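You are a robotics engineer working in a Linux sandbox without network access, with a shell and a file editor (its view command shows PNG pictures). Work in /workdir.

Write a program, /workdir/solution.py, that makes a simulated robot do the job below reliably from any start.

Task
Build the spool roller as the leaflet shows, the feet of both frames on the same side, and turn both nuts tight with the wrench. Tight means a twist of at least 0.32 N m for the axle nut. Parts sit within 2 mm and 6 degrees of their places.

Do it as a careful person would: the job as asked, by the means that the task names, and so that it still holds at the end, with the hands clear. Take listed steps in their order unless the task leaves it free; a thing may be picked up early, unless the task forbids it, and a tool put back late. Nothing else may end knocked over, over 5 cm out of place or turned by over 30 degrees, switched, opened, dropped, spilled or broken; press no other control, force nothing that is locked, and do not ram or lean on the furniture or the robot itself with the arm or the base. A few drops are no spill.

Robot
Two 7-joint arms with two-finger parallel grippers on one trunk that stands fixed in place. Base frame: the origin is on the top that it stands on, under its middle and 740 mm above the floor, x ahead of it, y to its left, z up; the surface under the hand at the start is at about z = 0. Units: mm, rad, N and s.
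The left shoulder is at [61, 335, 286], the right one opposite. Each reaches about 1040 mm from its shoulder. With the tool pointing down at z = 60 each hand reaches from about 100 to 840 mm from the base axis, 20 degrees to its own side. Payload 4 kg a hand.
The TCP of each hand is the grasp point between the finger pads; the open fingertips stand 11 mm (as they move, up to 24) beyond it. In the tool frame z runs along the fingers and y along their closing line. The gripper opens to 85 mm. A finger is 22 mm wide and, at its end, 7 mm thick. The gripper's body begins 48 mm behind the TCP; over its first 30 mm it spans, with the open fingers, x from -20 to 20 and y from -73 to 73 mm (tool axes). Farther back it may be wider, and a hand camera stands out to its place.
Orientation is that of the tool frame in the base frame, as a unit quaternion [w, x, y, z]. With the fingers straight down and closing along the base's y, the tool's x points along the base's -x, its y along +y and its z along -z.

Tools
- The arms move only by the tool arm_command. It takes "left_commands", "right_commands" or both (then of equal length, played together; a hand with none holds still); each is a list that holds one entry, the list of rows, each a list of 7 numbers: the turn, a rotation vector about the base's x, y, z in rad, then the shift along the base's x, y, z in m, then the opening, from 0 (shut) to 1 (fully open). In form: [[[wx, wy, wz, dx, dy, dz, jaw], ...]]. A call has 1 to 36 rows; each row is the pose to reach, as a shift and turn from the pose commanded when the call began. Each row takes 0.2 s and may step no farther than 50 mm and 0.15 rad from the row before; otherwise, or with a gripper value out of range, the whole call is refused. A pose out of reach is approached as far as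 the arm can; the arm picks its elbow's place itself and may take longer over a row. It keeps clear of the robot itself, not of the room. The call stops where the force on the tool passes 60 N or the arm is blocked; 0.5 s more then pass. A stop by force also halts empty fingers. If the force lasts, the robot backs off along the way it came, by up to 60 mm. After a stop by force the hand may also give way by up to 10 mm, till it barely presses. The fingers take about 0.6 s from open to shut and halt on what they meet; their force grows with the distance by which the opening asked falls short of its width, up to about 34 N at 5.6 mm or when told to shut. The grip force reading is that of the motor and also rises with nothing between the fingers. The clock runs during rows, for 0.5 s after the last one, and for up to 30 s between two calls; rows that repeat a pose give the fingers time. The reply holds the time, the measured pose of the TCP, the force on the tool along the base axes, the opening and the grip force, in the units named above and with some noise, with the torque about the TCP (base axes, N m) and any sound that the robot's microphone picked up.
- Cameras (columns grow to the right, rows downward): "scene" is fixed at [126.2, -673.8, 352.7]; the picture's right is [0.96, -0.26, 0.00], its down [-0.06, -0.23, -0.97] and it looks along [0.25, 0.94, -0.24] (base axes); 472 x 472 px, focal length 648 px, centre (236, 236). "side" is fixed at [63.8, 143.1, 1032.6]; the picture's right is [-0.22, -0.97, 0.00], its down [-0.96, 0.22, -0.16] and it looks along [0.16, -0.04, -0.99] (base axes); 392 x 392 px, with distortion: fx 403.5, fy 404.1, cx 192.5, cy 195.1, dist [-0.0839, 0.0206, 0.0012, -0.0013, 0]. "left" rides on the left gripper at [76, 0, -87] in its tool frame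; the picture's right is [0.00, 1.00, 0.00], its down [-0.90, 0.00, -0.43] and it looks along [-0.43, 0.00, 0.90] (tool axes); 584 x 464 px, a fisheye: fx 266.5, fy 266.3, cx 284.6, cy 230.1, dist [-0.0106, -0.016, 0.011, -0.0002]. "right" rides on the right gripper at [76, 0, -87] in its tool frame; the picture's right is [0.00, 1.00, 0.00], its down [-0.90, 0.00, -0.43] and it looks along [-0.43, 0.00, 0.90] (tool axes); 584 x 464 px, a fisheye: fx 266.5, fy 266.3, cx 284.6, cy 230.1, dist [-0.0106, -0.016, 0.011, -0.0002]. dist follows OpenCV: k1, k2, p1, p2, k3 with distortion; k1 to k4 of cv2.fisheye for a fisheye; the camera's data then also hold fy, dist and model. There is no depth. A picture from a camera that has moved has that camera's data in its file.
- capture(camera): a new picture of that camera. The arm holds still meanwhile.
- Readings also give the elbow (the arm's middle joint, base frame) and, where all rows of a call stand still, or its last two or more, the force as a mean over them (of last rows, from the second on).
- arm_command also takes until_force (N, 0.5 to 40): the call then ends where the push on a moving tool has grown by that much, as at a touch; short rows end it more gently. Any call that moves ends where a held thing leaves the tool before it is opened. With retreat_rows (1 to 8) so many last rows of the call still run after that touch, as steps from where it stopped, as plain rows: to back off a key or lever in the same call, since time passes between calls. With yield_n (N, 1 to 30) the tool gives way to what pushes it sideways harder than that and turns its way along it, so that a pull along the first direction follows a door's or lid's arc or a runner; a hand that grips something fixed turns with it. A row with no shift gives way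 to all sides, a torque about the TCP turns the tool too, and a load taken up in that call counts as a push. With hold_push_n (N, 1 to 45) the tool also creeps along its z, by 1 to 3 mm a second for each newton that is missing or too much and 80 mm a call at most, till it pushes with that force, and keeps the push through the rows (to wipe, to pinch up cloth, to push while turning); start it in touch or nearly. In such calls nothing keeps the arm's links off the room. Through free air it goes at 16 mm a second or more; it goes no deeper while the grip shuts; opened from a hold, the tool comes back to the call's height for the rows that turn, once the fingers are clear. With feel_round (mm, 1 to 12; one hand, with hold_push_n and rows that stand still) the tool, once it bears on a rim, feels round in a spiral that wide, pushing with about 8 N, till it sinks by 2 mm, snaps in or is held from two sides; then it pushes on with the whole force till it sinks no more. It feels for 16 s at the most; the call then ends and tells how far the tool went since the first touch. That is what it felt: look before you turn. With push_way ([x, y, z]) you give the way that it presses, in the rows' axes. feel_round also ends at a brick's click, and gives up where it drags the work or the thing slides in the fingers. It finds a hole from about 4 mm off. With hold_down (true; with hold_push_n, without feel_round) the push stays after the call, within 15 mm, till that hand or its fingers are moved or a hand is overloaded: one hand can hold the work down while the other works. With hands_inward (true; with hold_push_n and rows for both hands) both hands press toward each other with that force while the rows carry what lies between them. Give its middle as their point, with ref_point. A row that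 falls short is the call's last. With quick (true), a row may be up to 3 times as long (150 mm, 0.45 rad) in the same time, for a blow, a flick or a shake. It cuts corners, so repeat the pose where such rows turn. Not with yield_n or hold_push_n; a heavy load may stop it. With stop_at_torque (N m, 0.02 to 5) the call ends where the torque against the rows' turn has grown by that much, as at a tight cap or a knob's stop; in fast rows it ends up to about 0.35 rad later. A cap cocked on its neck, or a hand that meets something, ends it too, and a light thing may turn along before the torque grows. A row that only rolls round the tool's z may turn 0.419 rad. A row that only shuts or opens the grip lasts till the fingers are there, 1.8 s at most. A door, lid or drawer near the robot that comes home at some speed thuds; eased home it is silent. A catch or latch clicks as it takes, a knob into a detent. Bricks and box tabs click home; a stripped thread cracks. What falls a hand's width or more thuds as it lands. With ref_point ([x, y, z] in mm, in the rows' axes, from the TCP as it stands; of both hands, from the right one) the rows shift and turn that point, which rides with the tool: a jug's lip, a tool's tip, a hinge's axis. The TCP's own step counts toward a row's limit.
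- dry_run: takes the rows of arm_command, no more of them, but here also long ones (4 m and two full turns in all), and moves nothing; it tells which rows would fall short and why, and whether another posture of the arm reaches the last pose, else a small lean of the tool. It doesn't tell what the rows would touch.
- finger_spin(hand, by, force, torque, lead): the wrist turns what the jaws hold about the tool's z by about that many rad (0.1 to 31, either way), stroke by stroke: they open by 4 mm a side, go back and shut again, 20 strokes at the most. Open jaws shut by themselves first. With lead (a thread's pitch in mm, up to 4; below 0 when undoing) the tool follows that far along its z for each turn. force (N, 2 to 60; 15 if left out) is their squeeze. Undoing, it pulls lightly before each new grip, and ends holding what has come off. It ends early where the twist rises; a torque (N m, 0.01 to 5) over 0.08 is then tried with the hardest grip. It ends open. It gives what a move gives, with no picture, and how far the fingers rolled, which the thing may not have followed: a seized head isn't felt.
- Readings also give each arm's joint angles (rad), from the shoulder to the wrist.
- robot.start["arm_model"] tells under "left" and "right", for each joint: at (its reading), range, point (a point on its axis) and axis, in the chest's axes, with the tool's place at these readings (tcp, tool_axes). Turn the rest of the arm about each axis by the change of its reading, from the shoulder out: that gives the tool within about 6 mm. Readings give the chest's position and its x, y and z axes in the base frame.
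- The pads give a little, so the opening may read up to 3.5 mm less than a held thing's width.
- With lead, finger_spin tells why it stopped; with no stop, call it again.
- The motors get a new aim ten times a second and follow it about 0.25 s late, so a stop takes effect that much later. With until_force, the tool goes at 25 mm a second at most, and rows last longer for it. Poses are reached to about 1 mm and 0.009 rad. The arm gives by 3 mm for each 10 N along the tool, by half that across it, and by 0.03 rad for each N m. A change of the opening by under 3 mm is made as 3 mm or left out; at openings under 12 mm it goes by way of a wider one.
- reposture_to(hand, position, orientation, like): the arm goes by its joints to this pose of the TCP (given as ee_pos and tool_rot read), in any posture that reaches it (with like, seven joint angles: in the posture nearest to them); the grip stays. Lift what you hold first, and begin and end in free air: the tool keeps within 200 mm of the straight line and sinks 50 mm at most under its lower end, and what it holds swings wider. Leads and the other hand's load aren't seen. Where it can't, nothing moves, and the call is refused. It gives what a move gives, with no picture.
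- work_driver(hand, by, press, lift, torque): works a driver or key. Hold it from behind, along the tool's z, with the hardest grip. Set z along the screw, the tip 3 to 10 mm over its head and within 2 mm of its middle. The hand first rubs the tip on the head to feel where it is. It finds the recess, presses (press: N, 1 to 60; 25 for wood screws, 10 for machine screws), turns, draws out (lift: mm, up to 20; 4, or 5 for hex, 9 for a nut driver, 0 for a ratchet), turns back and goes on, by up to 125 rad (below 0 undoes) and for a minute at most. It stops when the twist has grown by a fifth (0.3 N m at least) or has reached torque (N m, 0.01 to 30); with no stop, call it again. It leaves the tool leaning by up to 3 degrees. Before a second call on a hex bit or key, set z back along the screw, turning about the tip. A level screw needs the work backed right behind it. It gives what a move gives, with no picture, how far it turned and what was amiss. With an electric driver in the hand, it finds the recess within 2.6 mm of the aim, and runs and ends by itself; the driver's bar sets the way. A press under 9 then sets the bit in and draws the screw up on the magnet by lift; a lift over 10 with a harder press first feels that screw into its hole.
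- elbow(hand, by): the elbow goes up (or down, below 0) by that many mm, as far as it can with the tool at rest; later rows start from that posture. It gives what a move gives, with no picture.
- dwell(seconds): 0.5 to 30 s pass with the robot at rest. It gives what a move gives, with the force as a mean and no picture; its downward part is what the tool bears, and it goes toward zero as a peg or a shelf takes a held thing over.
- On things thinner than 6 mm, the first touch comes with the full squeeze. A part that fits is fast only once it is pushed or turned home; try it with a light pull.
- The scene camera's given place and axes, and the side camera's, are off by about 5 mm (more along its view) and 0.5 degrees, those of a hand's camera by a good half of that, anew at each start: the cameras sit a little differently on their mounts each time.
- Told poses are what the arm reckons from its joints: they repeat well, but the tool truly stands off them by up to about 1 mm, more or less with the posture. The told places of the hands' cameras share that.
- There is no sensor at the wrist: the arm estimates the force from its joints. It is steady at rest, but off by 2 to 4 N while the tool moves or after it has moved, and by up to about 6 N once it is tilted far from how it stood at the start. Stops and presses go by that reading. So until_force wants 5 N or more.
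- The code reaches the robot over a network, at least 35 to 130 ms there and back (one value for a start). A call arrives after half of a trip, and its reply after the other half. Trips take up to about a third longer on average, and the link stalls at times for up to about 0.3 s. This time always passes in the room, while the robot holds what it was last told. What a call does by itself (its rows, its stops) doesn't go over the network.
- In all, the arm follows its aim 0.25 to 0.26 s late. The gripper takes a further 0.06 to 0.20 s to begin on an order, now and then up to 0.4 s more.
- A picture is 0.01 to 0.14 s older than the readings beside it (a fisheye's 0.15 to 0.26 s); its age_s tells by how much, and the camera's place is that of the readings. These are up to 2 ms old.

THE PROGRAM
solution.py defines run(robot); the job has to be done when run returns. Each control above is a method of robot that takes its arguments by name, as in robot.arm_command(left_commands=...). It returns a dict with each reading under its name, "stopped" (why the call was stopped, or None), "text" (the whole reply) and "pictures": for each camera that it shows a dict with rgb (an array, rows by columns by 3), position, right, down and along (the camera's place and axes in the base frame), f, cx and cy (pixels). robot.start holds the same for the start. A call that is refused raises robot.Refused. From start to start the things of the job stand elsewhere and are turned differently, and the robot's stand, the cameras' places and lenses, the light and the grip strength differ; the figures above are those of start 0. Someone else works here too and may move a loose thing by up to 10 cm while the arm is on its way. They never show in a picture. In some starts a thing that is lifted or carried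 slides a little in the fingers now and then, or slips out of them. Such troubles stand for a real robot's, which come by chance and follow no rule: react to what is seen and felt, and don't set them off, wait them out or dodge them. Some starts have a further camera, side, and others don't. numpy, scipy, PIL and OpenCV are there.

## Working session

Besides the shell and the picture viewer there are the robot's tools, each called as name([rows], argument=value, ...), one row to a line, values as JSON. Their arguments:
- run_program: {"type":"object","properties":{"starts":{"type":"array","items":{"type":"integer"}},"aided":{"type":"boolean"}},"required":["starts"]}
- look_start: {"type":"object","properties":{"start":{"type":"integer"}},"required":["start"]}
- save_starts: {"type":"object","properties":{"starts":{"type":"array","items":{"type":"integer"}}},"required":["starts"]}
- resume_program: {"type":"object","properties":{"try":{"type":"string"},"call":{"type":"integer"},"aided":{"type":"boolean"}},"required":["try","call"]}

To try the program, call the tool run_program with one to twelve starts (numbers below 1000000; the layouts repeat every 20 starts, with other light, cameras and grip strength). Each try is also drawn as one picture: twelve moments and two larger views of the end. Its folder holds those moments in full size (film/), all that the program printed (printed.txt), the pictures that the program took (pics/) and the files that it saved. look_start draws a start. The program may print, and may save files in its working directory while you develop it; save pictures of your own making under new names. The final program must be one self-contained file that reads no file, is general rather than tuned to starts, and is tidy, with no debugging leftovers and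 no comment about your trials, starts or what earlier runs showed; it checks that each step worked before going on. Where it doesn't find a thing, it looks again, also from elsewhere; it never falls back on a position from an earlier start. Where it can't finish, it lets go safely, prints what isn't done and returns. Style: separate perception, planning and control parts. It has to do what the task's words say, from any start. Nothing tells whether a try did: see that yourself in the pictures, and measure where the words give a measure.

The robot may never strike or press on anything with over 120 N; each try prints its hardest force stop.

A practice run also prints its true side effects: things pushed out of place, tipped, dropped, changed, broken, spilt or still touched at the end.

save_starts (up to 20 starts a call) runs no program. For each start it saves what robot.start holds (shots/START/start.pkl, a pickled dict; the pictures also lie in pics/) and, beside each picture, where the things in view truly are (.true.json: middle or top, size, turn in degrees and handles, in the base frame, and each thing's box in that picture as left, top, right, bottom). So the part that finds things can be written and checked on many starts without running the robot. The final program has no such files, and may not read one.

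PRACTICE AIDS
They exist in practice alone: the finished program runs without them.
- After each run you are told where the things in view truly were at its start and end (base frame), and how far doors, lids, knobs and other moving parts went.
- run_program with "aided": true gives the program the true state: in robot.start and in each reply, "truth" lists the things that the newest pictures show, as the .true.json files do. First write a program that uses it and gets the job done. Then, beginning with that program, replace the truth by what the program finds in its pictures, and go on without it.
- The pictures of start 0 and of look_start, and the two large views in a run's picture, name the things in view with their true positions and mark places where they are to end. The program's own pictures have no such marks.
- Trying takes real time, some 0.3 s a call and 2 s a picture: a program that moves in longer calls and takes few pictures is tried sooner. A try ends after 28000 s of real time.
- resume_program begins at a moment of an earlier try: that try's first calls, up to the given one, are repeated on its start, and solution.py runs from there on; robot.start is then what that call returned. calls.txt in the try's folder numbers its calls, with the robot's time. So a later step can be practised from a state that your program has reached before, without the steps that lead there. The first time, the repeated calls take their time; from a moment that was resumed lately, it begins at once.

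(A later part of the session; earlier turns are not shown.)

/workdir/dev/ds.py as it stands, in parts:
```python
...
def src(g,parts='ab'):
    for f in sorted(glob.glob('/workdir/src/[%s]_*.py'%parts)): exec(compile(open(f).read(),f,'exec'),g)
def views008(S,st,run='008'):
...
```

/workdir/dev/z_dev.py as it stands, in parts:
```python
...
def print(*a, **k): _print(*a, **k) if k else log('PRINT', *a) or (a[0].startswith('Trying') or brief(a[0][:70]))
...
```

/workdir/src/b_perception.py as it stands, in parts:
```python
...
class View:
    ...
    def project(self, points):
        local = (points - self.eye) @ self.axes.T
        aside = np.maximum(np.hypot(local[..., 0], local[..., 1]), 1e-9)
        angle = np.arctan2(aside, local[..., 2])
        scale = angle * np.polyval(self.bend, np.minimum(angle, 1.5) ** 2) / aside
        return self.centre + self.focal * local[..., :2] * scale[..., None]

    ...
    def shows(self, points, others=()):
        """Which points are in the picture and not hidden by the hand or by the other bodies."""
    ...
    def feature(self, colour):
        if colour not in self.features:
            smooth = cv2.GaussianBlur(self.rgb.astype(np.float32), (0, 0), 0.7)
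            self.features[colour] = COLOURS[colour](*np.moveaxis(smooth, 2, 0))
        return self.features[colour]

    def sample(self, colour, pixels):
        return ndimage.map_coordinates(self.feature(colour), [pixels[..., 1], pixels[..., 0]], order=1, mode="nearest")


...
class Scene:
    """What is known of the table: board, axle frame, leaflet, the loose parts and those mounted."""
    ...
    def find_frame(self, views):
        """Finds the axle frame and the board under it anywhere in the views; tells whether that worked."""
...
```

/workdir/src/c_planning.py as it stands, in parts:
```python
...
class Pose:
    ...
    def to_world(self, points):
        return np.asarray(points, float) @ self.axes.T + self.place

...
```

```bash
cd /workdir && cat src/d_control.py; cat build.sh; cat dev/z_dev.py dev/y1.py
```

```text
# ======================================================================================
# Control
# ======================================================================================

FULLY_OPEN = 85.0
ROLL_ROW = 0.4      # a row that only rolls the tool may turn it this far


class Arm:
    """One arm with its gripper and its camera."""

    def __init__(self, robot, side):
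        self.robot, self.side = robot, side
        self.limb = Limb(robot.start["arm_model"][side], robot.start["chest position"])
        self.read(robot.start)
        self.mount = Mount(robot.start["pictures"][side], self.place, self.axes)
        self.opening = min(self.width, FULLY_OPEN)      # as last asked
        self.held = None                                # the part between the fingers, in the tool frame
        self.resting = self.calibrated = False

    def read(self, reply):
        def reading(name):
            return np.array(reply[f"{self.side}_{name}"], float)
        self.place, self.width = reading("ee_pos"), float(reading("gripper_width"))
        self.axes = Rotation.from_quat(np.roll(reading("tool_rot"), -1)).as_matrix()
        self.force, self.torque = reading("wrist_force"), reading("wrist_torque")
        self.roll = np.pi + reading("joint angles")[6] * (1 if self.side == "right" else -1)
        self.stopped = reply.get("stopped")

    @property
    def pose(self):
        return Pose(self.place, heading(self.axes[:, 1]) - np.pi / 2, np.arctan2(self.axes[2, 0], -self.axes[2, 2]))

    def play(self, rows, **options):
        """Plays rows of a turn and a shift, both counted from the pose that was last commanded."""
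        rows = [[*map(float, spin), *(float(d) / 1000 for d in shift), self.opening / FULLY_OPEN] for spin, shift in rows]
        self.read(self.robot.arm_command(**{f"{self.side}_commands": [rows]}, **options))
        if self.held and self.width < 4:
            name, self.held = self.held.kind.name, None
            raise Trouble(f"the {name} slipped out of the fingers")

    def follow(self, poses, **options):
        """Moves through poses, one for each row; tells whether it was stopped on the way."""
        while poses:
            rows = [np.array([turn_vector(pose.axes @ self.axes.T), pose.place - self.place]) for pose in poses[:32]]
            rows = list(itertools.takewhile(lambda row: np.linalg.norm(row[0]) < 2.9, rows))
            lead_in = int(np.max(np.linalg.norm(rows[0], axis=1) / [0.145, 48])) + 1
            self.play([rows[0] * k / lead_in for k in range(1, lead_in)] + rows, **options)
            if self.stopped:
                return True
            if np.linalg.norm(self.place - poses[len(rows) - 1].place) > 15:
                raise Trouble(f"the {self.side} arm fell short of its pose")
            poses = poses[len(rows):]
        return False

    def move(self, poses):
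        if self.follow(poses + poses[-1:]):
            raise Trouble(f"the {self.side} arm met something on its way")

    def go(self, goal, step=ROW_SHIFT):
        self.move(line(self.pose, goal, step))

    def settle(self, goal):
        """Goes to a pose that is near by, to within a few tenths of a millimetre."""
        for _ in range(3):
            miss = np.linalg.norm([goal.place - self.place, turn_vector(goal.axes @ self.axes.T)], axis=1)
            if np.all(miss < [0.4, 0.004]):
                return
            self.go(goal, 12)

    def rise(self, by, step=20):
        self.go(self.pose.shifted(by * UP), step)

    def touch(self, goal, force, gentle=6.0):
        """Goes toward a pose, slowly over its last stretch, till it meets that force; tells whether it did."""
        start = self.pose
        slow = goal.shifted(np.clip(start.place[2] - goal.place[2], 0, gentle) * UP)
        fast = line(start, slow, 5) if start.place[2] > slow.place[2] + 0.5 else []
        return self.follow(fast + line(fast[-1] if fast else start, goal, 1.6), until_force=force)

    def nudge(self, shift):
        self.play([(np.zeros(3), shift)])

    def grip(self, opening):
        self.opening = float(opening)
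        self.nudge(np.zeros(3))

    def release(self):
        self.held = None
        self.grip(opening_for(self.width))

    def spin(self, angle, step=ROLL_ROW, **options):
        """Rolls the tool about its own z, clockwise as seen from behind; tells how far it got."""
        before, count = self.roll, min(int(abs(angle) / step) + 1, 36)
        self.play([(self.axes[:, 2] * angle * k / count, np.zeros(3)) for k in range(1, count + 1)], **options)
        return before - self.roll

    def twist_about(self, pivot):
        """The torque, in N m, with which the tool's load resists a clockwise turn about an upright axis."""
        return (self.torque + np.cross(self.place - pivot, self.force) / 1000)[2]

    def look(self):
        self.read(self.robot.dwell(seconds=0.5))
        picture = self.robot.capture(camera=self.side)["pictures"][self.side]
        return View(picture, self.place, self.width, self.mount)
#!/bin/bash
# ./build.sh [extra files...]  -> solution.py
cd /workdir
python3 - "$@" <<'P'
import glob,sys
parts=[open(f).read().strip('\n') for f in sorted(glob.glob('src/[a-e]_*.py'))+sys.argv[1:]]
open('solution.py','w').write('\n\n\n'.join(parts)+'\n')
P
python3 -m py_compile solution.py && wc -l solution.py
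# ---- development hooks
import os, sys, pickle, time, traceback
np.set_printoptions(precision=2, suppress=True, linewidth=250)
START = int(os.getcwd().split('start')[-1].split('_')[0]) if 'start' in os.getcwd() else 0
DEV = dict(t=0, job=None, truth=[], looks=[], line=[], recov=0, calls=0)
LOG = open('log.txt', 'w', buffering=1)
def log(*a): print('%6.1f' % DEV['t'], *a, file=LOG)
def brief(s): DEV['line'].append(s); log('##', s)
def chain():
    f, out = sys._getframe(2), []
    while f and len(out) < 4:
        n = f.f_code.co_name
        if n not in ('follow', 'move', 'play', 'w', '<listcomp>') and not n.startswith('_'): out.append(n)
        f = f.f_back
    return '<'.join(out)
_read = Arm.read
def _r(self, reply):
    DEV['t'] = reply.get('t', 0); DEV['calls'] += 1; _read(self, reply); p = self.pose
    extra = [l for l in reply.get('text', '').split('\n') if l and not l.startswith(('t:', 'left_', 'right_', 'chest', 'stopped', 'truth'))]
    log(self.side[0], chain(), self.place, 'y%.1f t%.1f r%.0f' % (p.yaw / DEG, p.tilt / DEG, self.roll / DEG), 'F', self.force, 'T', self.torque, 'w', self.width, (self.stopped or '')[:90], extra or '')
Arm.read = _r
def snap(b): return b and (b.kind.name, b.place.copy(), b.axes.copy(), b.score)
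def _look(self):
    self.read(self.robot.dwell(seconds=0.5)); r = self.robot.capture(camera=self.side); pic = r['pictures'][self.side]
    tr = r.get('truth') or []; DEV['truth'] = tr['things'] if isinstance(tr, dict) else tr; sc = DEV['job'].scene
    DEV['looks'].append(dict(side=self.side, t=DEV['t'], why=chain(), tcp=self.place, w=self.width, pic={k: v for k, v in pic.items() if k != 'rgb'}, mount=dict(self.mount.__dict__),
        frame=snap(sc.frame), board=snap(sc.board), loose=[snap(b) for b in sc.loose], mounted=[snap(b) for b in sc.mounted], held=snap(self.held), truth=DEV['truth'], leaflet=sc.leaflet and sc.leaflet.__dict__))
    pickle.dump(DEV['looks'], open('looks.pkl', 'wb')); log('look', len(DEV['looks']) - 1)
    return View(pic, self.place, self.width, self.mount)
Arm.look = _look
TN = {'spacer': 'axle spacer', 'roller': 'flanged roller', 'bearing': 'skate bearing', 'nut': 'axle nut', 'side frame': 'side frame', 'spanner': 'spanner', 'axle frame': 'axle frame'}
def vs(b):
    c = b.to_world([76 if b.kind is SPANNER else 0, -9 if b.kind in (SIDE_FRAME, AXLE_FRAME) else 0, 52 * (b.kind is AXLE_FRAME)])
    T = [t for t in DEV['truth'] if t['name'] == TN[b.kind.name]]
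    t = min(T, key=lambda t: np.linalg.norm(c - t['centre']), default=None)
    return f'{b.kind.name} {b.place} {"up" if b.upright else "lying"} s{b.score:.2f}' + (f' truth-est {t["centre"] - c} tilt {t["tilt"]}' if t else '')
def wrapm(cls, name, after):
    f = getattr(cls, name)
    def w(self, *a, **k):
        r = f(self, *a, **k); after(self, r, *a); return r
    setattr(cls, name, w)
wrapm(Scene, 'look_again', lambda s, r, p, v: log('look_again', r and vs(r), r and 'moved %.1f' % apart(r.place, p.place)) or ((r is None or apart(r.place, p.place) > 6) and brief('MOVED(%s)' % (r and round(apart(r.place, p.place))))))
wrapm(Scene, 'refit_frame', lambda s, r, *a: log('refit', r, vs(s.frame), 'yaw %.2f' % (s.frame.yaw / DEG)) or (r or brief('NOFRAME')))
wrapm(Scene, 'in_hand', lambda s, r, h, v: log('in_hand', h.place, '->', r.place, vs(r.carried_by(v.hand[0]))) or (np.linalg.norm(r.place - h.place) > 1.5 and brief('HAND%.1f' % np.linalg.norm(r.place - h.place))))
wrapm(Scene, 'height_over', lambda s, r, seat, v: log('height', vs(replace(seat.carried_by(s.frame)))) or brief('h-' if r is None else 'h%.1f' % r))
wrapm(Job, 'survey', lambda s, r: [log('part', vs(b)) for b in s.scene.loose] and log(s.scene.leaflet) or brief('found%d%s' % (len(s.scene.loose), '' if s.scene.leaflet else ' NOLEAFLET')))
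wrapm(Job, 'calibrate', lambda s, r, v: log('mount', s.arm.mount.place, turn_vector(s.arm.mount.told_axes.T @ s.arm.mount.axes) / DEG))
wrapm(Job, 'find_axle', lambda s, r, g, e: apart(r.place, g.place) > 0.1 and brief('PROBE%.1f' % apart(r.place, g.place)))
wrapm(Job, 'push', lambda s, r, *a: log('push ended', r) or (abs(r) > 2 and brief('PUSH%.1f' % r)))
_pick = Job.pick
def _p(self, part, g):
    brief(f'|{g.arm.side[0]}{part.kind.name[:4]}{"" if g.direct else "*"}' + (f'/{g.pose.tilt / DEG:.0f}' if g.pose.tilt else '')); log('grasp', g.pose, g.held.place, g.cost); _pick(self, part, g)
Job.pick = _p
_recover = Job.recover
class Abort(Exception): pass
def _rec(self, trouble):
    brief(f'[{trouble}]'); DEV['recov'] += 1
    if DEV['recov'] > MAX_RECOV: raise Abort()
    _recover(self, trouble)
Job.recover = _rec
_init = Job.__init__
def _i(self, robot): DEV['job'] = self; _init(self, robot)
Job.__init__ = _i
MAX_RECOV = 5
_run, _print = run, print
def print(*a, **k): _print(*a, **k) if k else log('PRINT', *a) or (a[0].startswith('Trying') or brief(a[0][:70]))
def run(robot):
    t0 = time.time()
    try: _run(robot)
    except Abort: brief('ABORT')
    except Exception: brief(traceback.format_exc()[-700:])
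    _print(' '.join(DEV['line']), 't=%.0f wall=%.0f' % (DEV['t'], time.time() - t0))
# experiment: nut and spanner variants
def _turn_tight(self, pivot):
    arm = self.arm; free = arm.twist_about(pivot); out = []; y0 = arm.pose.yaw
    limit = 2.2 if self.tight and START % 2 else 0.7
    for _ in range(70):
        arm.play([(-0.04 * UP, np.zeros(3))] * 2, ref_point=[float(v) for v in pivot - arm.place])
        out.append('%.2f:%.2f' % (wrap(y0 - arm.pose.yaw), arm.twist_about(pivot) - free)); log('twist', out[-1], arm.twist_about(pivot))
        if arm.twist_about(pivot) - free > limit or wrap(y0 - arm.pose.yaw) > 2.0: break
    brief('twist ' + out[-1])
    arm.play([(0.06 * UP, np.zeros(3))], ref_point=[float(v) for v in pivot - arm.place])
Job.turn_tight = _turn_tight
_spin = Arm.spin
def _s(self, angle, step=ROLL_ROW, **o):
    if o:
        slow = DEV.get('turned', 0) > 27 and START % 3
        o = dict(stop_at_torque=(0.1, 0.07, 0.12)[START % 3]); step = 0.14 if slow else step
        if slow: angle = min(angle, 35.9 * 0.14)
    try: r = _spin(self, angle, step, **o)
    except self.robot.Refused as e:
        brief('REFUSED ' + str(e)[:150]); r = _spin(self, np.clip(angle, -3, 3), 0.14, **o)
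    if o:
        DEV['turned'] = DEV.get('turned', 0) + r; log('turned', DEV['turned'])
        if self.stopped: brief('snug%.1f' % DEV['turned']); DEV['turned'] = 0
    return r
Arm.spin = _s
```

```bash
cd /workdir && cat src/e_job.py
```

```text
# ======================================================================================
# The job
# ======================================================================================

TRIES = 7
SEATED = 2.5            # a part counts as on its seat when it is seen no higher than this
PUSH_OPENINGS = {SPACER: 10.0, BEARING: 11.0, ROLLER: 23.0, SIDE_FRAME: 0.0}
PUSH_FORCE = 40.0
PUSH_TILT = 34 * DEG    # leaning so, the fingertips reach down an axle that is longer than they are
FINGER_TWIST = 0.1
SPANNER_TWIST = 0.6
OVERVIEWS = [(400, -170, 340), (400, -20, 340), (400, 130, 340)]
STATIONS = [(x, -25, 312) for x in (-250, -90, 80, 220)]        # places for the camera, in the board's axes
FAR_STATIONS = [(-380, -60, 330), (-200, -170, 330), (60, -170, 330), (330, -110, 330), (330, 90, 330),
                (60, 110, 330), (-200, 110, 330)]
PROBES = np.vstack([np.zeros((1, 3)), circle(1.3, 6)[[0, 3, 1, 4, 2, 5]], circle(2.6, 10)])


class Job:
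    def __init__(self, robot):
        self.scene = Scene()
        self.arms = [Arm(robot, side) for side in ("right", "left")]
        self.planner = Planner(self.scene, self.arms)
        self.grasp = None       # by which the working arm holds its part
        self.tight = []

    # ---------------------------------------------------------------- getting about

    def travel(self, goal, opening=None):
        arm = self.arm
        route = self.planner.route(arm, goal, arm.width if opening is None else opening)
        if opening is not None:
            if arm.place[2] < TRAVEL_FLOOR + 15:        # the fingers keep their opening till they are clear
                top = max(k for k, pose in enumerate(route) if k == 0 or apart(pose.place, arm.place) < 0.5)
                arm.move(route[:top + 1])
                route = route[top:]
            arm.opening = opening
        arm.move(route)

    def rest(self, arm):
        goal = arm.limb.rest()
        if self.scene.frame:
            arm.move(self.planner.route(arm, goal, arm.width))
        else:
            lifted = arm.pose.at(max(arm.place[2], OVERVIEWS[0][2]))
            arm.move(line(arm.pose, lifted) + arm.limb.swing(lifted, arm.roll, goal))
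        arm.resting = True

    def use(self, arm):
        for other in self.arms:
            if other is not arm and not other.resting:
                self.rest(other)
        self.arm, arm.resting = arm, False
        if self.scene.frame and not arm.calibrated:
            self.calibrate([])

    def look_from(self, eye, arms, yaw=None):
        arm, pose = self.planner.lookout(arms, eye, yaw)
        self.use(arm)
        self.travel(pose, FULLY_OPEN)
        return arm.look()

    def station(self, place):
        return at_height(self.scene.board.to_world(place), place[2])

    # ---------------------------------------------------------------- finding things

    def survey(self):
        """Finds the board, the leaflet and the parts."""
        arm, scene, views = self.arm, self.scene, []
        self.use(arm)
        arm.opening = FULLY_OPEN
        arm.go(arm.pose.at(max(arm.place[2], OVERVIEWS[0][2])))
        for roll, higher in ((320 * DEG, 0), (250 * DEG, 90), (160 * DEG, 90)):
            for place in sorted(np.array(OVERVIEWS) + higher * UP, key=lambda place: apart(place, arm.place)):
                arm.move(arm.limb.swing(arm.pose, arm.roll, Pose(place, heading(place - arm.limb.shoulder) + roll)))
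                views.append(arm.look())
            if scene.find_frame(views):
                break
        else:
            raise Trouble("the axle frame was not found")
        scene.leaflet = find_leaflet(views, scene.board)
        for kind in (ROLLER, SIDE_FRAME):
            scene.find_parts(kind, views)
        stations = self.calibrate(views)
        scene.leaflet = find_leaflet(views[-3:] + stations, scene.board) or scene.leaflet
        scene.loose = []
        for kind in (ROLLER, SIDE_FRAME, BEARING, SPANNER, NUT, SPACER):
            scene.find_parts(kind, stations)

    def calibrate(self, views):
        """Looks along the board and at the frame from all sides to learn how the camera sits; gives the former views."""
        arm, scene = self.arm, self.scene
        arm.calibrated = True
        eyes = [self.station(place) for place in STATIONS]
        eyes = eyes if apart(eyes[0], arm.place) < apart(eyes[-1], arm.place) else eyes[::-1]
        stations = [self.look_from(eye, [arm], scene.board.yaw + np.pi / 2) for eye in eyes]
        views = views + stations
        rolls = [(5.6, 165, 0), (4.2, 200, 40), (2.7, 165, 0), (1.3, 200, 30)]
        for roll, z, aside in rolls if arm.roll > np.pi else rolls[::-1]:
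            yaw = heading(scene.frame.place - arm.limb.shoulder) + roll
            self.travel(Pose(at_height(scene.frame.place + aside * way(yaw), z), yaw))
            views.append(arm.look())
        frame, board = calibrate(arm.mount, views, [scene.frame, scene.board], scene.bodies()[2:])
        scene.move_frame(frame)
        scene.board = board
        return stations

    def find_part(self, kind, near):
        """A loose part of this kind; where none is known, the hands look about for one."""
        scene = self.scene
        for ring in (STATIONS, FAR_STATIONS, STATIONS + FAR_STATIONS):
            eyes = [self.station(place) for place in ring]
            while eyes and not scene.parts(kind):
                eyes.sort(key=lambda eye: apart(eye, near))
                facing = scene.board.yaw + (np.pi / 2 if len(ring) <= len(FAR_STATIONS) else -np.pi / 2)
                view = self.look_from(eyes.pop(0), self.arms, facing)
                scene.follow_rollers(view)
                scene.find_parts(kind, [view])
            scene.emptied = [] if ring is FAR_STATIONS and not scene.parts(kind) else scene.emptied
        if not scene.parts(kind):
            raise Trouble(f"no {kind.name} was found")
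        return min(scene.parts(kind), key=lambda part: apart(part.place, near))

    def find_frame_again(self):
        for higher in (0, 80):
            if self.scene.find_frame([self.look_from(self.station((x, -25, 330 + higher)), [self.arm]) for x in (-70, 70)]):
                return
        raise Trouble("the axle frame is not to be seen")

    def inspect(self, seat):
        """How far above its seat a part sits on the axle, or None if there is none."""
        scene, arm = self.scene, self.arm
        for aside in (None, 70 * DEG, 70 * DEG):
            place = seat.carried_by(scene.frame).place
            if aside is None and apart(arm.place, place) < 15 and apart(arm.pose.to_world(CAMERA_PLACE), place) > 60:
                view = arm.look()
            else:
                yaw = arm.pose.yaw + (aside or 0)
                view = self.look_from(at_height(place - 95 * way(yaw), 252), [arm], yaw)
            height = scene.height_over(seat, view) if scene.refit_frame(view) else None
            if height is not None:
                return height
        return None

    # ---------------------------------------------------------------- taking and laying down

    def fetch(self, kind, seat):
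        """Takes a part so that it can go on its seat; one that lies badly is first put in a better place."""
        scene, planner, near = self.scene, self.planner, self.arm.place
        for _ in range(8):
            part = self.find_part(kind, near)
            near, grasp = part.place, planner.grasp(part, seat.carried_by(scene.frame))
            self.use(grasp.arm)
            self.travel(planner.over(grasp), opening_for(grasp.width))
            view = self.arm.look()
            scene.follow_rollers(view)
            part = scene.look_again(part, view)
            if part is None:
                planner.shunned.append(grasp.pose)
                continue
            near, grasp = part.place, planner.grasp(part, seat.carried_by(scene.frame))
            pose = self.arm.pose
            if grasp.arm is self.arm and apart(grasp.pose.place, pose.place) < 12 \
                    and np.hypot(wrap(grasp.pose.yaw - pose.yaw), grasp.pose.tilt - pose.tilt) < 20 * DEG:
                self.pick(part, grasp)
                if grasp.direct:
                    return
                self.lay_down()
                near = scene.loose[-1].place
        raise Trouble(f"the {kind.name} could not be taken")

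    def pick(self, part, grasp):
        arm = self.arm
        arm.opening = opening_for(grasp.width)
        arm.settle(grasp.pose.at(arm.place[2]))
        arm.touch(grasp.pose, 10, 3)
        if arm.place[2] < grasp.pose.place[2] + 3:
            arm.settle(grasp.pose.at(max(arm.place[2], grasp.pose.place[2])))
            pose = arm.pose
            arm.grip(0)
            if -3.5 < arm.width - grasp.width < (5 if part.kind is ROLLER else 2.5):
                arm.held = part.within(pose)
                arm.held.place[1] = grasp.held.place[1]
                self.grasp = replace(grasp, held=arm.held)
                self.scene.take(part)
                arm.rise(16, 8)
                return
            arm.release()
        self.planner.shunned.append(grasp.pose)
        raise Trouble(f"the fingers missed the {part.kind.name}")

    def lay_down(self):
        pose, part = self.planner.laying_down(self.grasp)
        self.put(pose, part)

    def put(self, pose, part):
        """Lowers the held part till it touches, near this pose, and lets it go."""
        arm = self.arm
        self.travel(pose.at(pose.place[2] + LOOK_FLOOR - BOARD_TOP))
        arm.settle(pose.at(arm.place[2]))
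        arm.touch(pose.shifted(-2 * UP), 6)
        if arm.place[2] > pose.place[2] + 8:
            self.planner.shunned.append(pose)
            raise Trouble(f"something is in the way of the {part.kind.name}")
        arm.release()
        self.scene.loose.append(part)
        arm.rise(45, 12)

    # ---------------------------------------------------------------- mounting

    def hover(self, seat):
        """Holds the part over the axles, looks at both, and gives the pose that has it on its seat."""
        arm, scene = self.arm, self.scene
        for _ in range(2):
            goal = self.planner.seating(self.grasp, seat.carried_by(scene.frame))
            self.travel(self.sunk(goal, AXLE_TIP - TRAVEL_FLOOR))
            view = arm.look()
            if scene.refit_frame(view, [arm.held.carried_by(view.hand[0])]):
                arm.held = scene.in_hand(arm.held, view)
                target = seat.carried_by(scene.frame)
                turn_by = wrap(target.yaw - arm.held.carried_by(goal).yaw) if seat.kind is SIDE_FRAME else 0
                return Pose.putting(arm.held.place, target.place, goal.yaw + turn_by, goal.tilt)
            self.find_frame_again()
        raise Trouble("the axle frame is not where it was")

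    def depth(self, pose):
        """How far below the axles' tips the held part reaches at this pose."""
        return AXLE_TIP - pose.to_world(self.arm.held.place)[2] + self.arm.held.kind.height / 2

    def sunk(self, pose, depth):
        return pose.shifted((self.depth(pose) - depth) * UP)

    def find_axle(self, goal, enough):
        """Lowers the held part over an axle's tip, trying round about if it lands on that; gives the goal as it proved."""
        arm = self.arm
        for probe in PROBES:
            trial = goal.shifted(turn_z(goal.yaw) @ probe)
            arm.settle(self.sunk(trial, -3))
            arm.touch(self.sunk(trial, enough + 3.5), 6, 12)
            if self.depth(arm.pose) > enough:
                return trial
            arm.rise(3)
        raise Trouble(f"the {arm.held.kind.name} does not go on the axle")

    def thread_on(self, seat):
        arm, kind = self.arm, seat.kind
        goal = self.hover(seat)
        if kind is BEARING:         # it grips the axle, so the fingers only start it
            arm.settle(self.sunk(goal, -3))
            arm.go(self.sunk(goal, 11), 2.5)
            arm.held = None
            arm.nudge(4 * UP)
        elif kind is NUT:
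            self.run_down(self.find_axle(goal, 1.0))
        else:
            goal = self.find_axle(goal, 3.0)
            arm.touch(goal.at(max(goal.place[2] - 2, LOWEST_OVER_AXLE)), 10)
        arm.release()
        self.clear_axle()

    def clear_axle(self):
        arm = self.arm
        arm.rise(TRAVEL_FLOOR - arm.pose.lowest(hand_points(0, round(arm.width))[0]), 25)

    def run_down(self, goal):
        """Spins the held nut down its thread, stroke by stroke, till it is snug."""
        arm, turned, start = self.arm, 0.0, self.arm.place[2]
        axle, arm.held = goal.to_world(arm.held.place), None
        while turned < 60:
            stroke = arm.roll - 25 * DEG
            arm.nudge(-(0.3 + THREAD_PITCH * stroke / (2 * np.pi)) * UP)
            turned += arm.spin(stroke, stop_at_torque=FINGER_TWIST)
            if arm.stopped:
                if turned < 20:
                    raise Trouble("the nut binds on its thread")
                return
            arm.release()
            back = (335 * DEG - arm.roll) // (60 * DEG) * 60 * DEG      # the pads meet flats again
            arm.spin(-back)
            z = max(start - THREAD_PITCH * turned / (2 * np.pi), goal.place[2] + 1.5)
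            arm.settle(Pose(at_height(axle, z), arm.pose.yaw))
            arm.grip(0)
            if abs(arm.width - NUT.width) > 2.5:
                raise Trouble("the nut is not on its thread")
        raise Trouble("the nut turns without end")

    def push(self, goal, force):
        """Pushes down as far as a hard stop near this pose; tells how far above the pose it ended."""
        arm = self.arm
        arm.touch(goal.shifted(-(0.27 * force + 3) * UP), force, 0.27 * force + 3)
        if arm.place[2] > goal.place[2] + SEATED:       # a tight fit: go on from a load that is already there
            arm.nudge(-3.5 * UP)
            arm.touch(goal.shifted(-(0.27 * force + 3) * UP), force - 3, 0.27 * force + 3)
        return arm.place[2] - goal.place[2]

    def push_home(self, seat, height):
        """Pushes a part that sits so high over its seat down onto it, with the fingertips astride the axle."""
        part = seat.carried_by(self.scene.frame)
        opening, top = PUSH_OPENINGS[seat.kind], part.place + part.kind.height / 2 * UP
        force = PUSH_FORCE if seat.kind is BEARING else 15
        upright_to = max(top[2], LOWEST_OVER_AXLE - finger_reach(opening))
        if top[2] + height > upright_to + 14 or top[2] == upright_to:
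            arm, goal = self.planner.pushing(at_height(top, upright_to), opening, 0)
            self.use(arm)
            tip = goal.shifted((AXLE_TIP - upright_to) * UP)
            self.travel(tip.shifted(14 * UP), 0)
            arm.settle(tip.shifted(max(top[2] + height - AXLE_TIP + 4, 4) * UP))
            if top[2] + height > AXLE_TIP - 3:      # shut fingers bring it level with the tip
                self.push(tip, force)
                arm.rise(4)
            arm.grip(opening)
            arm.settle(tip.shifted(2.5 * UP))
            if top[2] == upright_to:
                self.push(goal, force)
            else:
                arm.touch(goal, force, 0)
            height = arm.place[2] - goal.place[2] + upright_to - top[2]
            self.leave_push()
        if top[2] < upright_to and top[2] + height < upright_to + 14:
            arm, goal = self.planner.pushing(top, opening, PUSH_TILT)
            self.use(arm)
            self.travel(goal.shifted((TRAVEL_FLOOR - top[2]) * UP), opening + 12)
            arm.settle(goal.at(arm.place[2]))
            arm.go(goal.shifted((height + 14) * UP), 12)
            arm.grip(opening)
            arm.settle(goal.shifted((height + 8) * UP))
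            self.push(goal, force)
            self.leave_push()

    def leave_push(self):
        arm = self.arm
        arm.play([(np.zeros(3), z * UP) for z in (7, 14)])
        arm.grip(arm.opening + 12)
        self.clear_axle()

    def mount(self, seat):
        """Gets one part onto its seat, whatever comes between."""
        height = None
        for _ in range(TRIES):
            try:
                if height is None:
                    self.fetch(seat.kind, seat)
                    self.thread_on(seat)
                else:
                    self.push_home(seat, height)
            except Trouble as trouble:
                self.recover(trouble)
            height = self.inspect(seat)
            if height is not None and (height < SEATED or seat.kind is NUT):
                self.scene.mounted.append(seat)
                return
        raise Trouble(f"a {seat.kind.name} could not be mounted")

    def recover(self, trouble):
        """Frees the hand after a step that did not work."""
        print(f"Trying again: {trouble}.")
        arm = self.arm
        if arm.held:
            self.lay_down()
        else:
            arm.release()
            self.clear_axle()

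    # ---------------------------------------------------------------- tightening

    def tighten(self, x):
        """Sets the spanner's ring on a nut and turns that tight."""
        arm = self.arm
        goal = self.hover(self.scene.seat(SPANNER, 121.5, x))
        pivot = goal.to_world(arm.held.place)
        for angle in np.arange(0, 64, 5) * DEG:
            trial = goal.turned(-angle, pivot)
            arm.settle(trial.shifted((12.5 if angle == 0 else 7.5) * UP))
            arm.touch(trial.shifted(-1 * UP), 6, 14)
            if arm.place[2] < goal.place[2] + 2.5:
                break
            arm.rise(2)
        else:
            raise Trouble("the spanner does not go on the nut")
        self.turn_tight(pivot)
        self.clear_axle()
        self.tight.append(x)

    def turn_tight(self, pivot):
        arm = self.arm
        free = arm.twist_about(pivot)
        for _ in range(40):
            arm.play([(-0.04 * UP, np.zeros(3))] * 2, ref_point=list(pivot - arm.place))
            if arm.twist_about(pivot) - free > SPANNER_TWIST:
                break
        else:
            raise Trouble("the nut did not get tight")
        arm.play([(0.06 * UP, np.zeros(3))], ref_point=list(pivot - arm.place))

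    def use_spanner(self):
        scene = self.scene
        for _ in range(TRIES):
            try:
                if not self.arm.held:
                    self.fetch(SPANNER, scene.seat(SPANNER, 121.5, AXLE_X[0]))
                for x in AXLE_X:
                    if x not in self.tight:
                        self.tighten(x)
                rests = scene.holder(SPANNER, SPANNER.holders[0])
                yaw = rests.yaw - self.arm.held.carried_by(replace(self.grasp.pose, yaw=0)).yaw
                self.put(Pose.putting(self.arm.held.place, rests.place, yaw, self.grasp.pose.tilt), rests)
                return
            except Trouble as trouble:
                self.recover(trouble)
        raise Trouble("the nuts could not be tightened")

    # ---------------------------------------------------------------- all of it

    def build(self):
        self.survey()
        for kind, z, places in STEPS:
            for x in places:
                self.mount(self.scene.seat(kind, z, x))
        self.use_spanner()

    def withdraw(self):
        if self.arm.held:
            self.lay_down()
        for arm in self.arms:
            if not arm.resting:
                self.rest(arm)


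def run(robot):
    job = Job(robot)
    try:
        job.build()
        print("The spool roller is built and both nuts are tight.")
    except (Trouble, robot.Refused) as trouble:
        print(f"Not done: {trouble}.")
    job.withdraw()
```

```bash
cd /workdir && cat dev/ds.py dev/t_surv.py dev/t4.py; cat dev/mock.py
```

```text
import json,glob,pickle,sys,os,numpy as np,cv2
sys.path.insert(0,'/workdir/dev')
from cam import load
np.set_printoptions(precision=2,suppress=True,linewidth=200)
def src(g,parts='ab'):
    for f in sorted(glob.glob('/workdir/src/[%s]_*.py'%parts)): exec(compile(open(f).read(),f,'exec'),g)
def views008(S,st,run='008'):
    d=f'/workdir/runs/{run}_start{st}'
    caps=[json.loads(l) for l in open(d+'/caps.jsonl')]
    fs=sorted(glob.glob(d+'/pics/*_right.png'))[1:]
    m=S['Mount'](load(fs[0]),np.array(caps[0]['p']),np.array(caps[0]['R']))
    V=[S['View'](load(f),c['p'],c['w'],m) for c,f in zip(caps,fs)]
    tr={}
    if os.path.exists(d+'/truth.pkl'):
        for t in pickle.load(open(d+'/truth.pkl','rb')):
            for x in (t or []): tr[(x['name'],tuple(x['centre']))]=x
    return m,V,list(tr.values())
def draw(S,view,bodies,scale=3,others=(),crop=None):
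    im=cv2.resize(view.rgb[...,::-1].copy(),None,fx=scale,fy=scale,interpolation=cv2.INTER_CUBIC)
    for b in bodies:
        e=S['find_edges'](b,view,[o for o in others if o is not b],2)
        for p,q,s in zip(view.project(b.to_world(e.points)),e.found,e.strength):
            cv2.circle(im,tuple(np.round((p+.5)*scale-.5).astype(int)),1,(0,0,255) if s>.5 else (0,0,0),-1)
    if crop is not None:
        c=((view.project(np.array(crop[0],float))+.5)*scale).astype(int); h=crop[1]
        im=cv2.copyMakeBorder(im,h,h,h,h,0)[max(c[1],0):max(c[1],0)+2*h,max(c[0],0):max(c[0],0)+2*h]
        if im.shape[:2]!=(2*h,2*h): im=np.zeros((2*h,2*h,3),np.uint8)
    return im
def tile(ims,cols,out):
    ims=list(ims)
    while len(ims)%cols: ims.append(ims[0]*0)
    cv2.imwrite(out,np.vstack([np.hstack(ims[i:i+cols]) for i in range(0,len(ims),cols)]))
from ds import *
import time
S=globals(); src(S)
NAMES={'spacer':'axle spacer','roller':'flanged roller','bearing':'skate bearing','nut':'axle nut','side frame':'side frame','spanner':'spanner'}
SC={}
for st in [int(a) for a in sys.argv[1:]] or (100,101,102,103,104,105,107,108,109,110,111):
    m,V,tr=views008(S,st); t0=time.time(); sc=Scene(); assert sc.find_frame(V[:1])
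    sc.frame,sc.board=calibrate(m,V[:8],[sc.frame,sc.board],[]); sc.leaflet=find_leaflet(V[:4],sc.board); s=str(st)
    for k in (ROLLER,SIDE_FRAME,BEARING,SPANNER,NUT,SPACER):
        ok=sc.find_parts(k,V[1:4]); s+=' | '+k.name[:4]+('' if ok else ' MISSING')
        for b in sc.parts(k):
            T=[t for t in tr if t['name']==NAMES[k.name]]; c=b.to_world([76 if k is SPANNER else 0,-9 if k is SIDE_FRAME else 0,0])
            t=min(T,key=lambda t:apart(t['centre'],c)); e=np.linalg.norm(c-t['centre'])
            s+=' %d'%(100*b.score)+(' E%.1f'%e if e>1.9 else '')+('' if b.upright==(abs(t['tilt']-90)>45) else ' ATT')
    print(s,'%.1fs'%(time.time()-t0))
from mock import *
def mk(n):
    m=Mock(n); job=Job(m); sc=job.scene; sc.__dict__.update(m.sc.__dict__); sc.loose=list(sc.loose); sc.leaflet=replace(sc.leaflet,half_width=255)
    for a in job.arms: a.calibrated=True; a.roll=np.pi; a.resting=a.side=='left'
    return m,job,sc,job.planner
m,job,sc,P=mk(6)
pt=at_height(sc.frame.to_world([50,0,0]),37); R=P.relief(axle=pt); print(pt,[b.place for b in sc.parts(ROLLER)])
for yaw in YAWS:
    pose=Pose.putting(np.array([-11,0,24.4]),pt,yaw,34*DEG); f,b=(pose.to_world(x) for x in hand_points(11,23))
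    print(round(yaw/DEG),[round(P.effort(a,pose,103),1) for a in job.arms],round(R.lift(b,6)),round(R.lift(f,0)),job.arms[0].limb.posture(pose))
ims=[]
for n,c in ((14,(410,208)),(11,(233,49)),(4,(186,189))):
    m,job,sc,P=mk(n); t=min(sc.parts(SPACER),key=lambda b:apart(b.place,c)); sc.loose.remove(t); job.arm.opening=85
    v=job.look_from(at_height(t.place,312)+[-30,-30,0],job.arms[:1]); print(n,t.place,v.eye,[(b.place,b.score,b.upright) for b in search(SPACER,[v],sc.board,sc.bodies(),0.1)],fit(t,[v],slack_of(t),sc.bodies()).score)
    ims.append(draw(S,v,[t],6,sc.bodies(),(t.place,150)))
tile(ims,3,'/workdir/pics/m1.png')
"""kinematic mock with flat rendering, for logic tests"""
from ds import *
import time,traceback
S=globals(); src(S,'a-e')
KN={'axle spacer':SPACER,'flanged roller':ROLLER}
COL={'board':(205,170,120),'axle frame':(60,190,180),'side frame':(60,90,220),'spacer':(225,205,50),'roller':(240,130,30),'bearing':(140,140,145),'nut':(150,150,158),'spanner':(150,150,158)}
def layout(s,rng):
    th={}
    for f in glob.glob(f'/workdir/shots/{s}/pics/*.true.json'):
        for t in json.load(open(f))['things']: th[(t['name'],tuple(t.get('centre',[0])))]=t
    if s<12 and os.path.exists(f'/workdir/runs/008_start{100+s}/truth.pkl'):
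        for t in views008(S,100+s)[2]:
            if not any(k[0]==t['name'] and apart(k[1],t['centre'])<5 for k in th): th[(t['name'],tuple(t['centre']))]=t
    T=list(th.values()); af=[t for t in T if t['name']=='axle frame'][0]; yaw=af['yaw']*DEG
    c=np.array(af['centre'])+turn_z(yaw)@[0,9,0]; sc=Scene()
    sc.board=Body(BOARD,at_height(c,7),turn_z(yaw)); sc.frame=Body(AXLE_FRAME,at_height(c,18),turn_z(yaw))
    for k in (BEARING,NUT,SIDE_FRAME,SPANNER): sc.loose+=[sc.holder(k,h) for h in k.holders]
    for t in T:
        if t['name'] in KN:
            k=KN[t['name']]; p=np.array(t['centre']); A=np.eye(3)
            if abs(t['tilt']-90)<45:
                A=turn_z((t['yaw']+(90 if k is SPACER else 0))*DEG)@turn_y(t['tilt']*DEG)
                if k is SPACER: p[2]=6.5 if p[2]<10 else 20.5
            sc.loose.append(Body(k,p,A))
    while len(sc.parts(SPACER))<4: sc.loose.append(Body(SPACER,at_height(sc.board.to_world([-307,88,0]),4),np.eye(3)))
    lf=[t for t in T if 'leaflet' in t['name']]
    if lf: a=lf[0]['yaw']*DEG; back=way(a+np.pi/2); sc.leaflet=Slope(at_height(lf[0]['centre'],0)-back*(96.5-0),back,1.73,210)
    else: back=way(yaw+np.pi/2); sc.leaflet=Slope(at_height(c,0)+150*back,back,1.73,210)
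    for r in sc.parts(ROLLER):
        if not r.upright:
            d=max((r.corners()-sc.leaflet.foot)@back-r.corners()[:,2]/1.73)
            if d>0: sc.leaflet.foot=sc.leaflet.foot+back*d
    return sc
class Mock:
    class Refused(Exception): pass
    def __init__(s,n,seed=0,chaos=0):
        s.rng=np.random.default_rng(seed); s.sc=layout(n,s.rng); st=pickle.load(open(f'/workdir/shots/{n}/start.pkl','rb')); s.chaos=chaos
        s.t=0; s.calls=0; s.pics=0; s.H={}; s.on={0:[],1:[]}; s.tight={}; s.warned=set(); s.turned={}
        for h in('left','right'):
            R=Rotation.from_quat(np.roll(st[h+'_tool_rot'],-1)).as_matrix()
            s.H[h]=dict(p=np.array(st[h+'_ee_pos']),R=R,w=85.,held=None,limb=Limb(st['arm_model'][h],st['chest position']),tq=0.)
        s.pic={h:dict(st['pictures'][h]) for h in s.H}; s.start=dict(st); s.start.update(s.reply()); s.start['pictures']={h:s.shot(h,False) for h in s.H}
    def pose(s,h): d=s.H[h]; return Pose(d['p'],heading(d['R'][:,1])-np.pi/2,np.arctan2(d['R'][2,0],-d['R'][2,2]))
    def reply(s,stopped=None):
        r={'stopped':stopped,'t':round(s.t,1),'text':''}
        for h,d in s.H.items():
            j=(d['limb'].roll(s.pose(h))-np.pi)*(1 if h=='right' else -1)
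            r.update({h+'_ee_pos':d['p']+s.rng.normal(0,.1,3),h+'_tool_rot':np.roll(Rotation.from_matrix(d['R']).as_quat(),1).round(3),h+'_gripper_width':d['w'],h+'_wrist_force':[0,0,0],h+'_wrist_torque':[0,0,d['tq']],h+'_joint angles':[0]*6+[j],h+'_finger_force':0})
        return r
    def warn(s,m):
        if m[:14] not in s.warned: print('   !!',m,'t',round(s.t))
        s.warned.add(m[:14])
    def axle(s,p):
        for i,x in enumerate(AXLE_X):
            if apart(s.sc.frame.to_world([x,0,0]),p)<1.6: return i
    def stack(s,i,b):
        L=[o for o in s.on[i] if o is not b]; n=len(L); return STEPS[n][1]
    def rest_z(s,b):
        if b.kind is SIDE_FRAME and s.axle(b.to_world([50,0,0])) is not None: return 112
        i=s.axle(b.place)
        if b.kind is SPANNER and i is not None: return 120.5
        if i is not None and b.kind is NUT: return 127.25-1.25*s.turned.get(i,0)/6.283
        if i is not None: return s.stack(i,b)
        if b.kind is SPANNER and apart(b.place,s.sc.holder(SPANNER,SPANNER.holders[0]).place)<3: return 28
        if any(apart(s.sc.frame.to_world([x,0,0]),b.place)<9 for x in AXLE_X) and b.place[2]>120: return 126+b.kind.height/2
        if any(apart(s.sc.holder(b.kind,h).place,b.place)<2 for h in b.kind.holders): return b.kind.holders[0][2]
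        return b.place[2]-b.corners()[:,2].min()+floor_under(s.sc.board,b.place)
    def drop(s,b,far=0):
        if far:
            R=Relief(s.sc,[],without=b); sp=[p for p,r in R.free_spots(20 if b.kind in(SPACER,NUT,BEARING) else 42) if apart(p,b.place)<far]
            if not sp: return
            b.place=at_height(sp[s.rng.integers(len(sp))],50)
        if abs(b.axes[2,2])>0.75: b.axes=turn_z(b.yaw)
        i=s.axle(b.place); ax=[0,1] if b.kind is SIDE_FRAME and s.rest_z(b)==112 else [] if i is None or b.kind is SPANNER else [i]
        for k in ax:
            if b not in s.on[k]: s.on[k].append(b)
        if ax and b.kind is not SIDE_FRAME: b.place=at_height(s.sc.frame.to_world([AXLE_X[i],0,0]),b.place[2])
        b.place=at_height(b.place,max(b.place[2],125) if ax and b.kind is BEARING else s.rest_z(b))
    def arm_command(s,until_force=None,stop_at_torque=None,ref_point=None,**k):
        (key,(rows,)),=k.items(); h=key.split('_')[0]; d=s.H[h]; s.calls+=1; s.t+=.6
        if not 1<=len(rows)<=36: raise s.Refused('rows')
        p0,R0=d['p'].copy(),d['R'].copy(); last=np.zeros(6); ref=np.zeros(3) if ref_point is None else np.array(ref_point)
        for r in rows:
            r=np.array(r); dw=turn_vector(turn(r[:3])@turn(last[:3]).T); ds=np.linalg.norm(r[3:6]-last[3:6])*1000
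            roll=np.linalg.norm(np.cross(unit(dw),d['R'][:,2]))<.02 and ds<.01
            if ds>50 or np.linalg.norm(dw)>(.419 if roll else .15) or not 0<=r[6]<=1: raise s.Refused(f'step {ds} {dw}')
            last=r[:6]; s.t+=max(.2,ds/25 if until_force else 0); rho=d['limb'].roll(s.pose(h)); zb=d['p'][2]
            d['p']=p0+ref+r[3:6]*1000-turn(r[:3])@ref; d['R']=turn(r[:3])@R0; P=s.pose(h); q=d['limb'].posture(P)
            if not(245<q[0]<733) or not 10*DEG<q[3]<350*DEG or abs(q[3]-rho)>1: s.warn(f'reach {h} {q} {P}')
            w=r[6]*85; b=d['held']
            if b and w>d['w']: d['held']=None; s.drop(b[0]); b=None
            if not b and w<d['w']:
                for o in s.sc.loose:
                    c=(o.corners()-P.place)@P.axes; m=(abs(c[:,0])<11)&(c[:,2]<finger_reach(20))&(c[:,2]>-12)
                    l=(o.place-P.place)@P.axes
                    ok=abs(l[1])<8 and abs(l[0])<(30 if o.kind is SPANNER else 11) and c[:,2].min()<finger_reach(20)-2 and c[:,2].max()>0 and not(o.kind is not NUT and any(o in v for v in s.on.values()))
                    if ok:
                        ww={SPANNER:11.5,SIDE_FRAME:18}.get(o.kind,32 if o.kind is ROLLER and not o.upright and np.ptp(c[:,1])<45 else np.ptp(c[:,1]))
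                        if w<ww: b=d['held']=(o,o.within(P)); b[1].place[1]=np.round(l[1]/5)*5*(o.kind is SIDE_FRAME); d['w']=ww; break
            if not b: d['w']=w
            stop=None
            if b:
                o=b[0]; n=b[1].carried_by(P); o.place,o.axes=n.place,n.axes; i=s.axle(o.place)
                if o.kind is NUT and i is not None and o.place[2]<128:
                    s.turned[i]=s.turned.get(i,0)-dw[2]
                    if s.turned[i]>38: s.turned[i]=38; stop='torque'
                if o.kind is SPANNER and i is not None and o.place[2]<123:
                    s.tight[i]=max(s.tight.get(i,0),d['tq']); d['tq']=max(d['tq']-dw[2],0)
                else: d['tq']=0
                z=s.rest_z(o)
                if o.place[2]<z-.01 and d['p'][2]<zb-.01:
                    if until_force: d['p'][2]+=z-o.place[2]; o.place[2]=z; stop='force'
                    elif o.place[2]<z-3: s.warn(f'unguarded {o.kind.name}')
                if s.chaos and o.place[2]>140 and s.rng.random()<s.chaos*.01 and o.kind not in(SIDE_FRAME,SPANNER):
                    print('   ~ slip',o.kind.name); d['held']=None; d['w']=0; s.drop(o,130); return s.reply('slipped')
            else:
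                e=P.to_world([-11*(P.tilt>.1),0,finger_reach(d['w'])]); i=s.axle(e)
                if i is not None and d['w']<12 and s.on[i]:
                    o=s.on[i][-1]; low=126 if d['w']<8 else s.stack(i,o)+o.kind.height/2
                    if e[2]<low:
                        d['p'][2]+=low-e[2]; e[2]=low; stop='force'
                        if not until_force: s.warn('unguarded push')
                    o.place[2]=min(o.place[2],e[2]-o.kind.height/2)
            if P.place[2]<300:
                f,u=(s.pose(h).to_world(x[::3]) for x in hand_points(round(d['w']),round(d['w']))); pts=np.vstack([f,u])
                if (s.sc.leaflet.heights(pts,265)>pts[:,2]).any(): s.warn('hits leaflet/table')
                for o in s.sc.bodies():
                    if b and o is b[0] or (o.kind is not BOARD and apart(o.place,P.place)>250): continue
                    l=o.to_local(pts[pts[:,2]<127])
                    for pr in o.kind.solid:
                        if len(l) and (np.max(l@pr.normals.T-pr.offsets,axis=1)<-.7).any(): s.warn(f'hits {o.kind.name} {P}')
            if stop: return s.reply(stop)
        if s.chaos and not d['held'] and 110<d['p'][2]<130 and s.rng.random()<.05*s.chaos:
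            o=min(s.sc.loose,key=lambda o:apart(o.place,d['p']))
            if not any(o in v for v in s.on.values()) and o.kind not in(SIDE_FRAME,SPANNER): print('   ~ moved',o.kind.name); s.drop(o,100)
        return s.reply()
    def dwell(s,seconds): s.t+=seconds+.1; s.calls+=1; return s.reply()
    def shot(s,h,draw=True):
        d=s.H[h]; A=np.array([[0,1,0],[-.9033,0,-.429],[-.429,0,.9033]])@d['R'].T
        pic=dict(s.pic[h],position=d['p']+d['R']@CAMERA_PLACE,right=A[0],down=A[1],along=A[2])
        if not draw: return pic
        v=View(pic,d['p'],d['w'],Mount(pic,d['p'],d['R'])); im=np.full((464*2,584*2,3),(150,155,160),np.uint8); jobs=[]
        def add(b,pr,col,bias=0):
            o=pr.outline; n=np.maximum((np.linalg.norm(np.roll(o,-1,0)-o,axis=1)/15).astype(int),1)
            o=np.vstack([a+(c-a)*np.arange(k)[:,None]/k for a,c,k in zip(o,np.roll(o,-1,0),n)])
            W=b.to_world(np.vstack([np.c_[o,o[:,0]*0+z] for z in(pr.low,pr.high)]))
            if (unit(W-v.eye)@v.axes[2]).max()>.3: jobs.append((W[:,2].max()+bias-100*(pr is PLANK),W,col))
        for b in s.sc.bodies():
            for pr in b.kind.solid if b.kind is not SPANNER else b.kind.seen:
                if pr in AXLES:
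                    for z in range(4,108,4): add(b,disc(4,z,z+4,pr.outline[:,0].mean()),(130,130,135),-.1)
                elif b.kind is ROLLER and pr.high-pr.low>50:
                    add(b,pr,(225,120,28))
                else: add(b,pr,(60,60,60) if pr in NEST or pr in FIXTURES else COL[b.kind.name],-3*(pr in NEST))
            if b.kind is BEARING: add(b,b.kind.seen[0],(150,45,50),.01); add(b,b.kind.holes[0],(140,140,145),.02)
            if b.kind is SPANNER: add(b,b.kind.holes[0],COL['board'],.02)
            if b.kind is SPACER and b.upright: add(b,disc(4.2,4,4),(110,95,30),.02)
        for pr in v.hand[0].kind.solid[:6]: add(v.hand[0],pr,(30,30,30),-17 if pr.high>15 else 0)
        for _,W,col in sorted(jobs,key=lambda j:j[0]):
            cv2.fillConvexPoly(im,cv2.convexHull(np.round((v.project(W)*2+.5)*16).astype(np.int32)),col,cv2.LINE_8,4)
        pic['rgb']=cv2.resize(im,(584,464),interpolation=cv2.INTER_AREA); return pic
    def capture(s,camera): s.pics+=1; s.last=s.shot(camera); return {'pictures':{camera:s.last}}
if __name__=='__main__':
    chaos=float(os.environ.get('CHAOS',0))
    for n in [int(a) for a in sys.argv[1:]]:
        m=Mock(n%20,n,chaos); find_leaflet=lambda v,b:replace(m.sc.leaflet,half_width=255); t0=time.time(); print('== layout',n,flush=True)
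        _pick=Job.pick; log=[]
        def pick(self,part,g): log.append(f'{g.arm.side[0]}:{part.kind.name[:4]}{"" if g.direct else "*"}'+(f'/{g.pose.tilt/DEG:.0f}' if g.pose.tilt else '')); _pick(self,part,g)
        Job.pick=pick
        if 'hooked' not in S:
            hooked=1; _g=Planner.grasp; _h=Scene.height_over; _i=Scene.in_hand
            def g_(self,part,seat):
                try: return _g(self,part,seat)
                except Trouble: print('   fail',part.kind.name,part.place,part.axes[:,2],min(m.sc.parts(part.kind),key=lambda o:apart(o.place,part.place)).place); raise SystemExit
            def h_(self,seat,view): h=_h(self,seat,view); log.append('h-' if h is None else 'h%.1f'%h); return h
            def i_(self,held,view):
                r=_i(self,held,view); t=[d['held'][1] for d in m.H.values() if d['held']][0]; log.append('i%.1f>%.1f'%(np.linalg.norm((held.place-t.place)[:2]),np.linalg.norm((r.place-t.place)[:2]))); return r
            Planner.grasp=g_; Scene.height_over=h_; Scene.in_hand=i_
        try: run(m)
        except SystemExit: pass
        except Exception: traceback.print_exc()
        Job.pick=_pick
        if hasattr(m,'last'): cv2.imwrite('/workdir/pics/mock.png',m.last['rgb'][...,::-1])
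        print('  ',' '.join(log)); print('   t %.0f calls %d pics %d cpu %.0f'%(m.t,m.calls,m.pics,time.time()-t0),[[round(b.place[2]) for b in v] for v in m.on.values()],m.tight,flush=True)
```

```bash
cd /workdir/dev && cat > t_y.py <<'E'
from ds import *
S=globals(); src(S)
for st in (100,101,102,103,104,105,107,108,109,110,111):
    m,V,tr=views008(S,st); sc=Scene(); assert sc.find_frame(V[:1])
    v=V[2]; f=v.feature('yellow')
    b=sc.board
    wood=np.median(v.sample('yellow',v.project(b.to_world([[x,y,7] for x in(-100,-60,0,60,100) for y in (-100,-60,60,100)]))))
    tab=np.median(v.sample('yellow',v.project(b.to_world([[x,-140,-7] for x in(-100,-60,0,60,100)]))))
    sp=[]
    for t in tr:
        if t['name']=='axle spacer':
            best=[]
            for v in V[1:4]:
                p=np.array(t['centre'],float)
                if v.shows(p[None])[0]:
                    c=v.project(p).round().astype(int); w=v.feature('yellow')[max(c[1]-7,0):c[1]+8,max(c[0]-7,0):c[0]+8]
                    best.append(int(np.sort(w.ravel())[-15]))
            sp.append(best)
    print(st,'wood %.0f table %.0f'%(wood,tab),sp)
E
python3 t_y.py
```

```text
100 wood 20 table -4 [[108, 93], [73, 70, 66], [109, 81], [75, 53, 68]]
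101 wood 16 table -2 [[69, 74, 57], [46, 48], [70, 62, 34], [66, 56, 38]]
102 wood 23 table -1 [[82, 43, 57], [71, 45], [80, 89, 41], [83, 68]]
103 wood 18 table -1 [[52, 44, 29], [68, 43, 64], [72, 84, 44], [75, 51, 53]]
104 wood 20 table 4 [[64, 42], [68, 46, 58], [43, 58], [45, 55]]
105 wood 27 table 4 [[53, 64], [79, 73, 49], [67, 75, 49], [69, 87, 40]]
107 wood 21 table -4 [[104, 92, 72], [71, 70], [73, 98, 48], [53, 91, 55]]
108 wood 21 table 0 [[57, 46], [66, 48, 36], [48, 63, 45], [71, 105, 72]]
109 wood 17 table 1 [[71, 53, 56], [60, 50], [72, 41], [78, 62]]
110 wood 26 table 6 [[90, 68, 67], [126, 98], [66, 66], [57, 70]]
111 wood 20 table 5 [[67, 49, 40], [62, 80, 80], [52, 49, 31], [71, 80, 73]]
```

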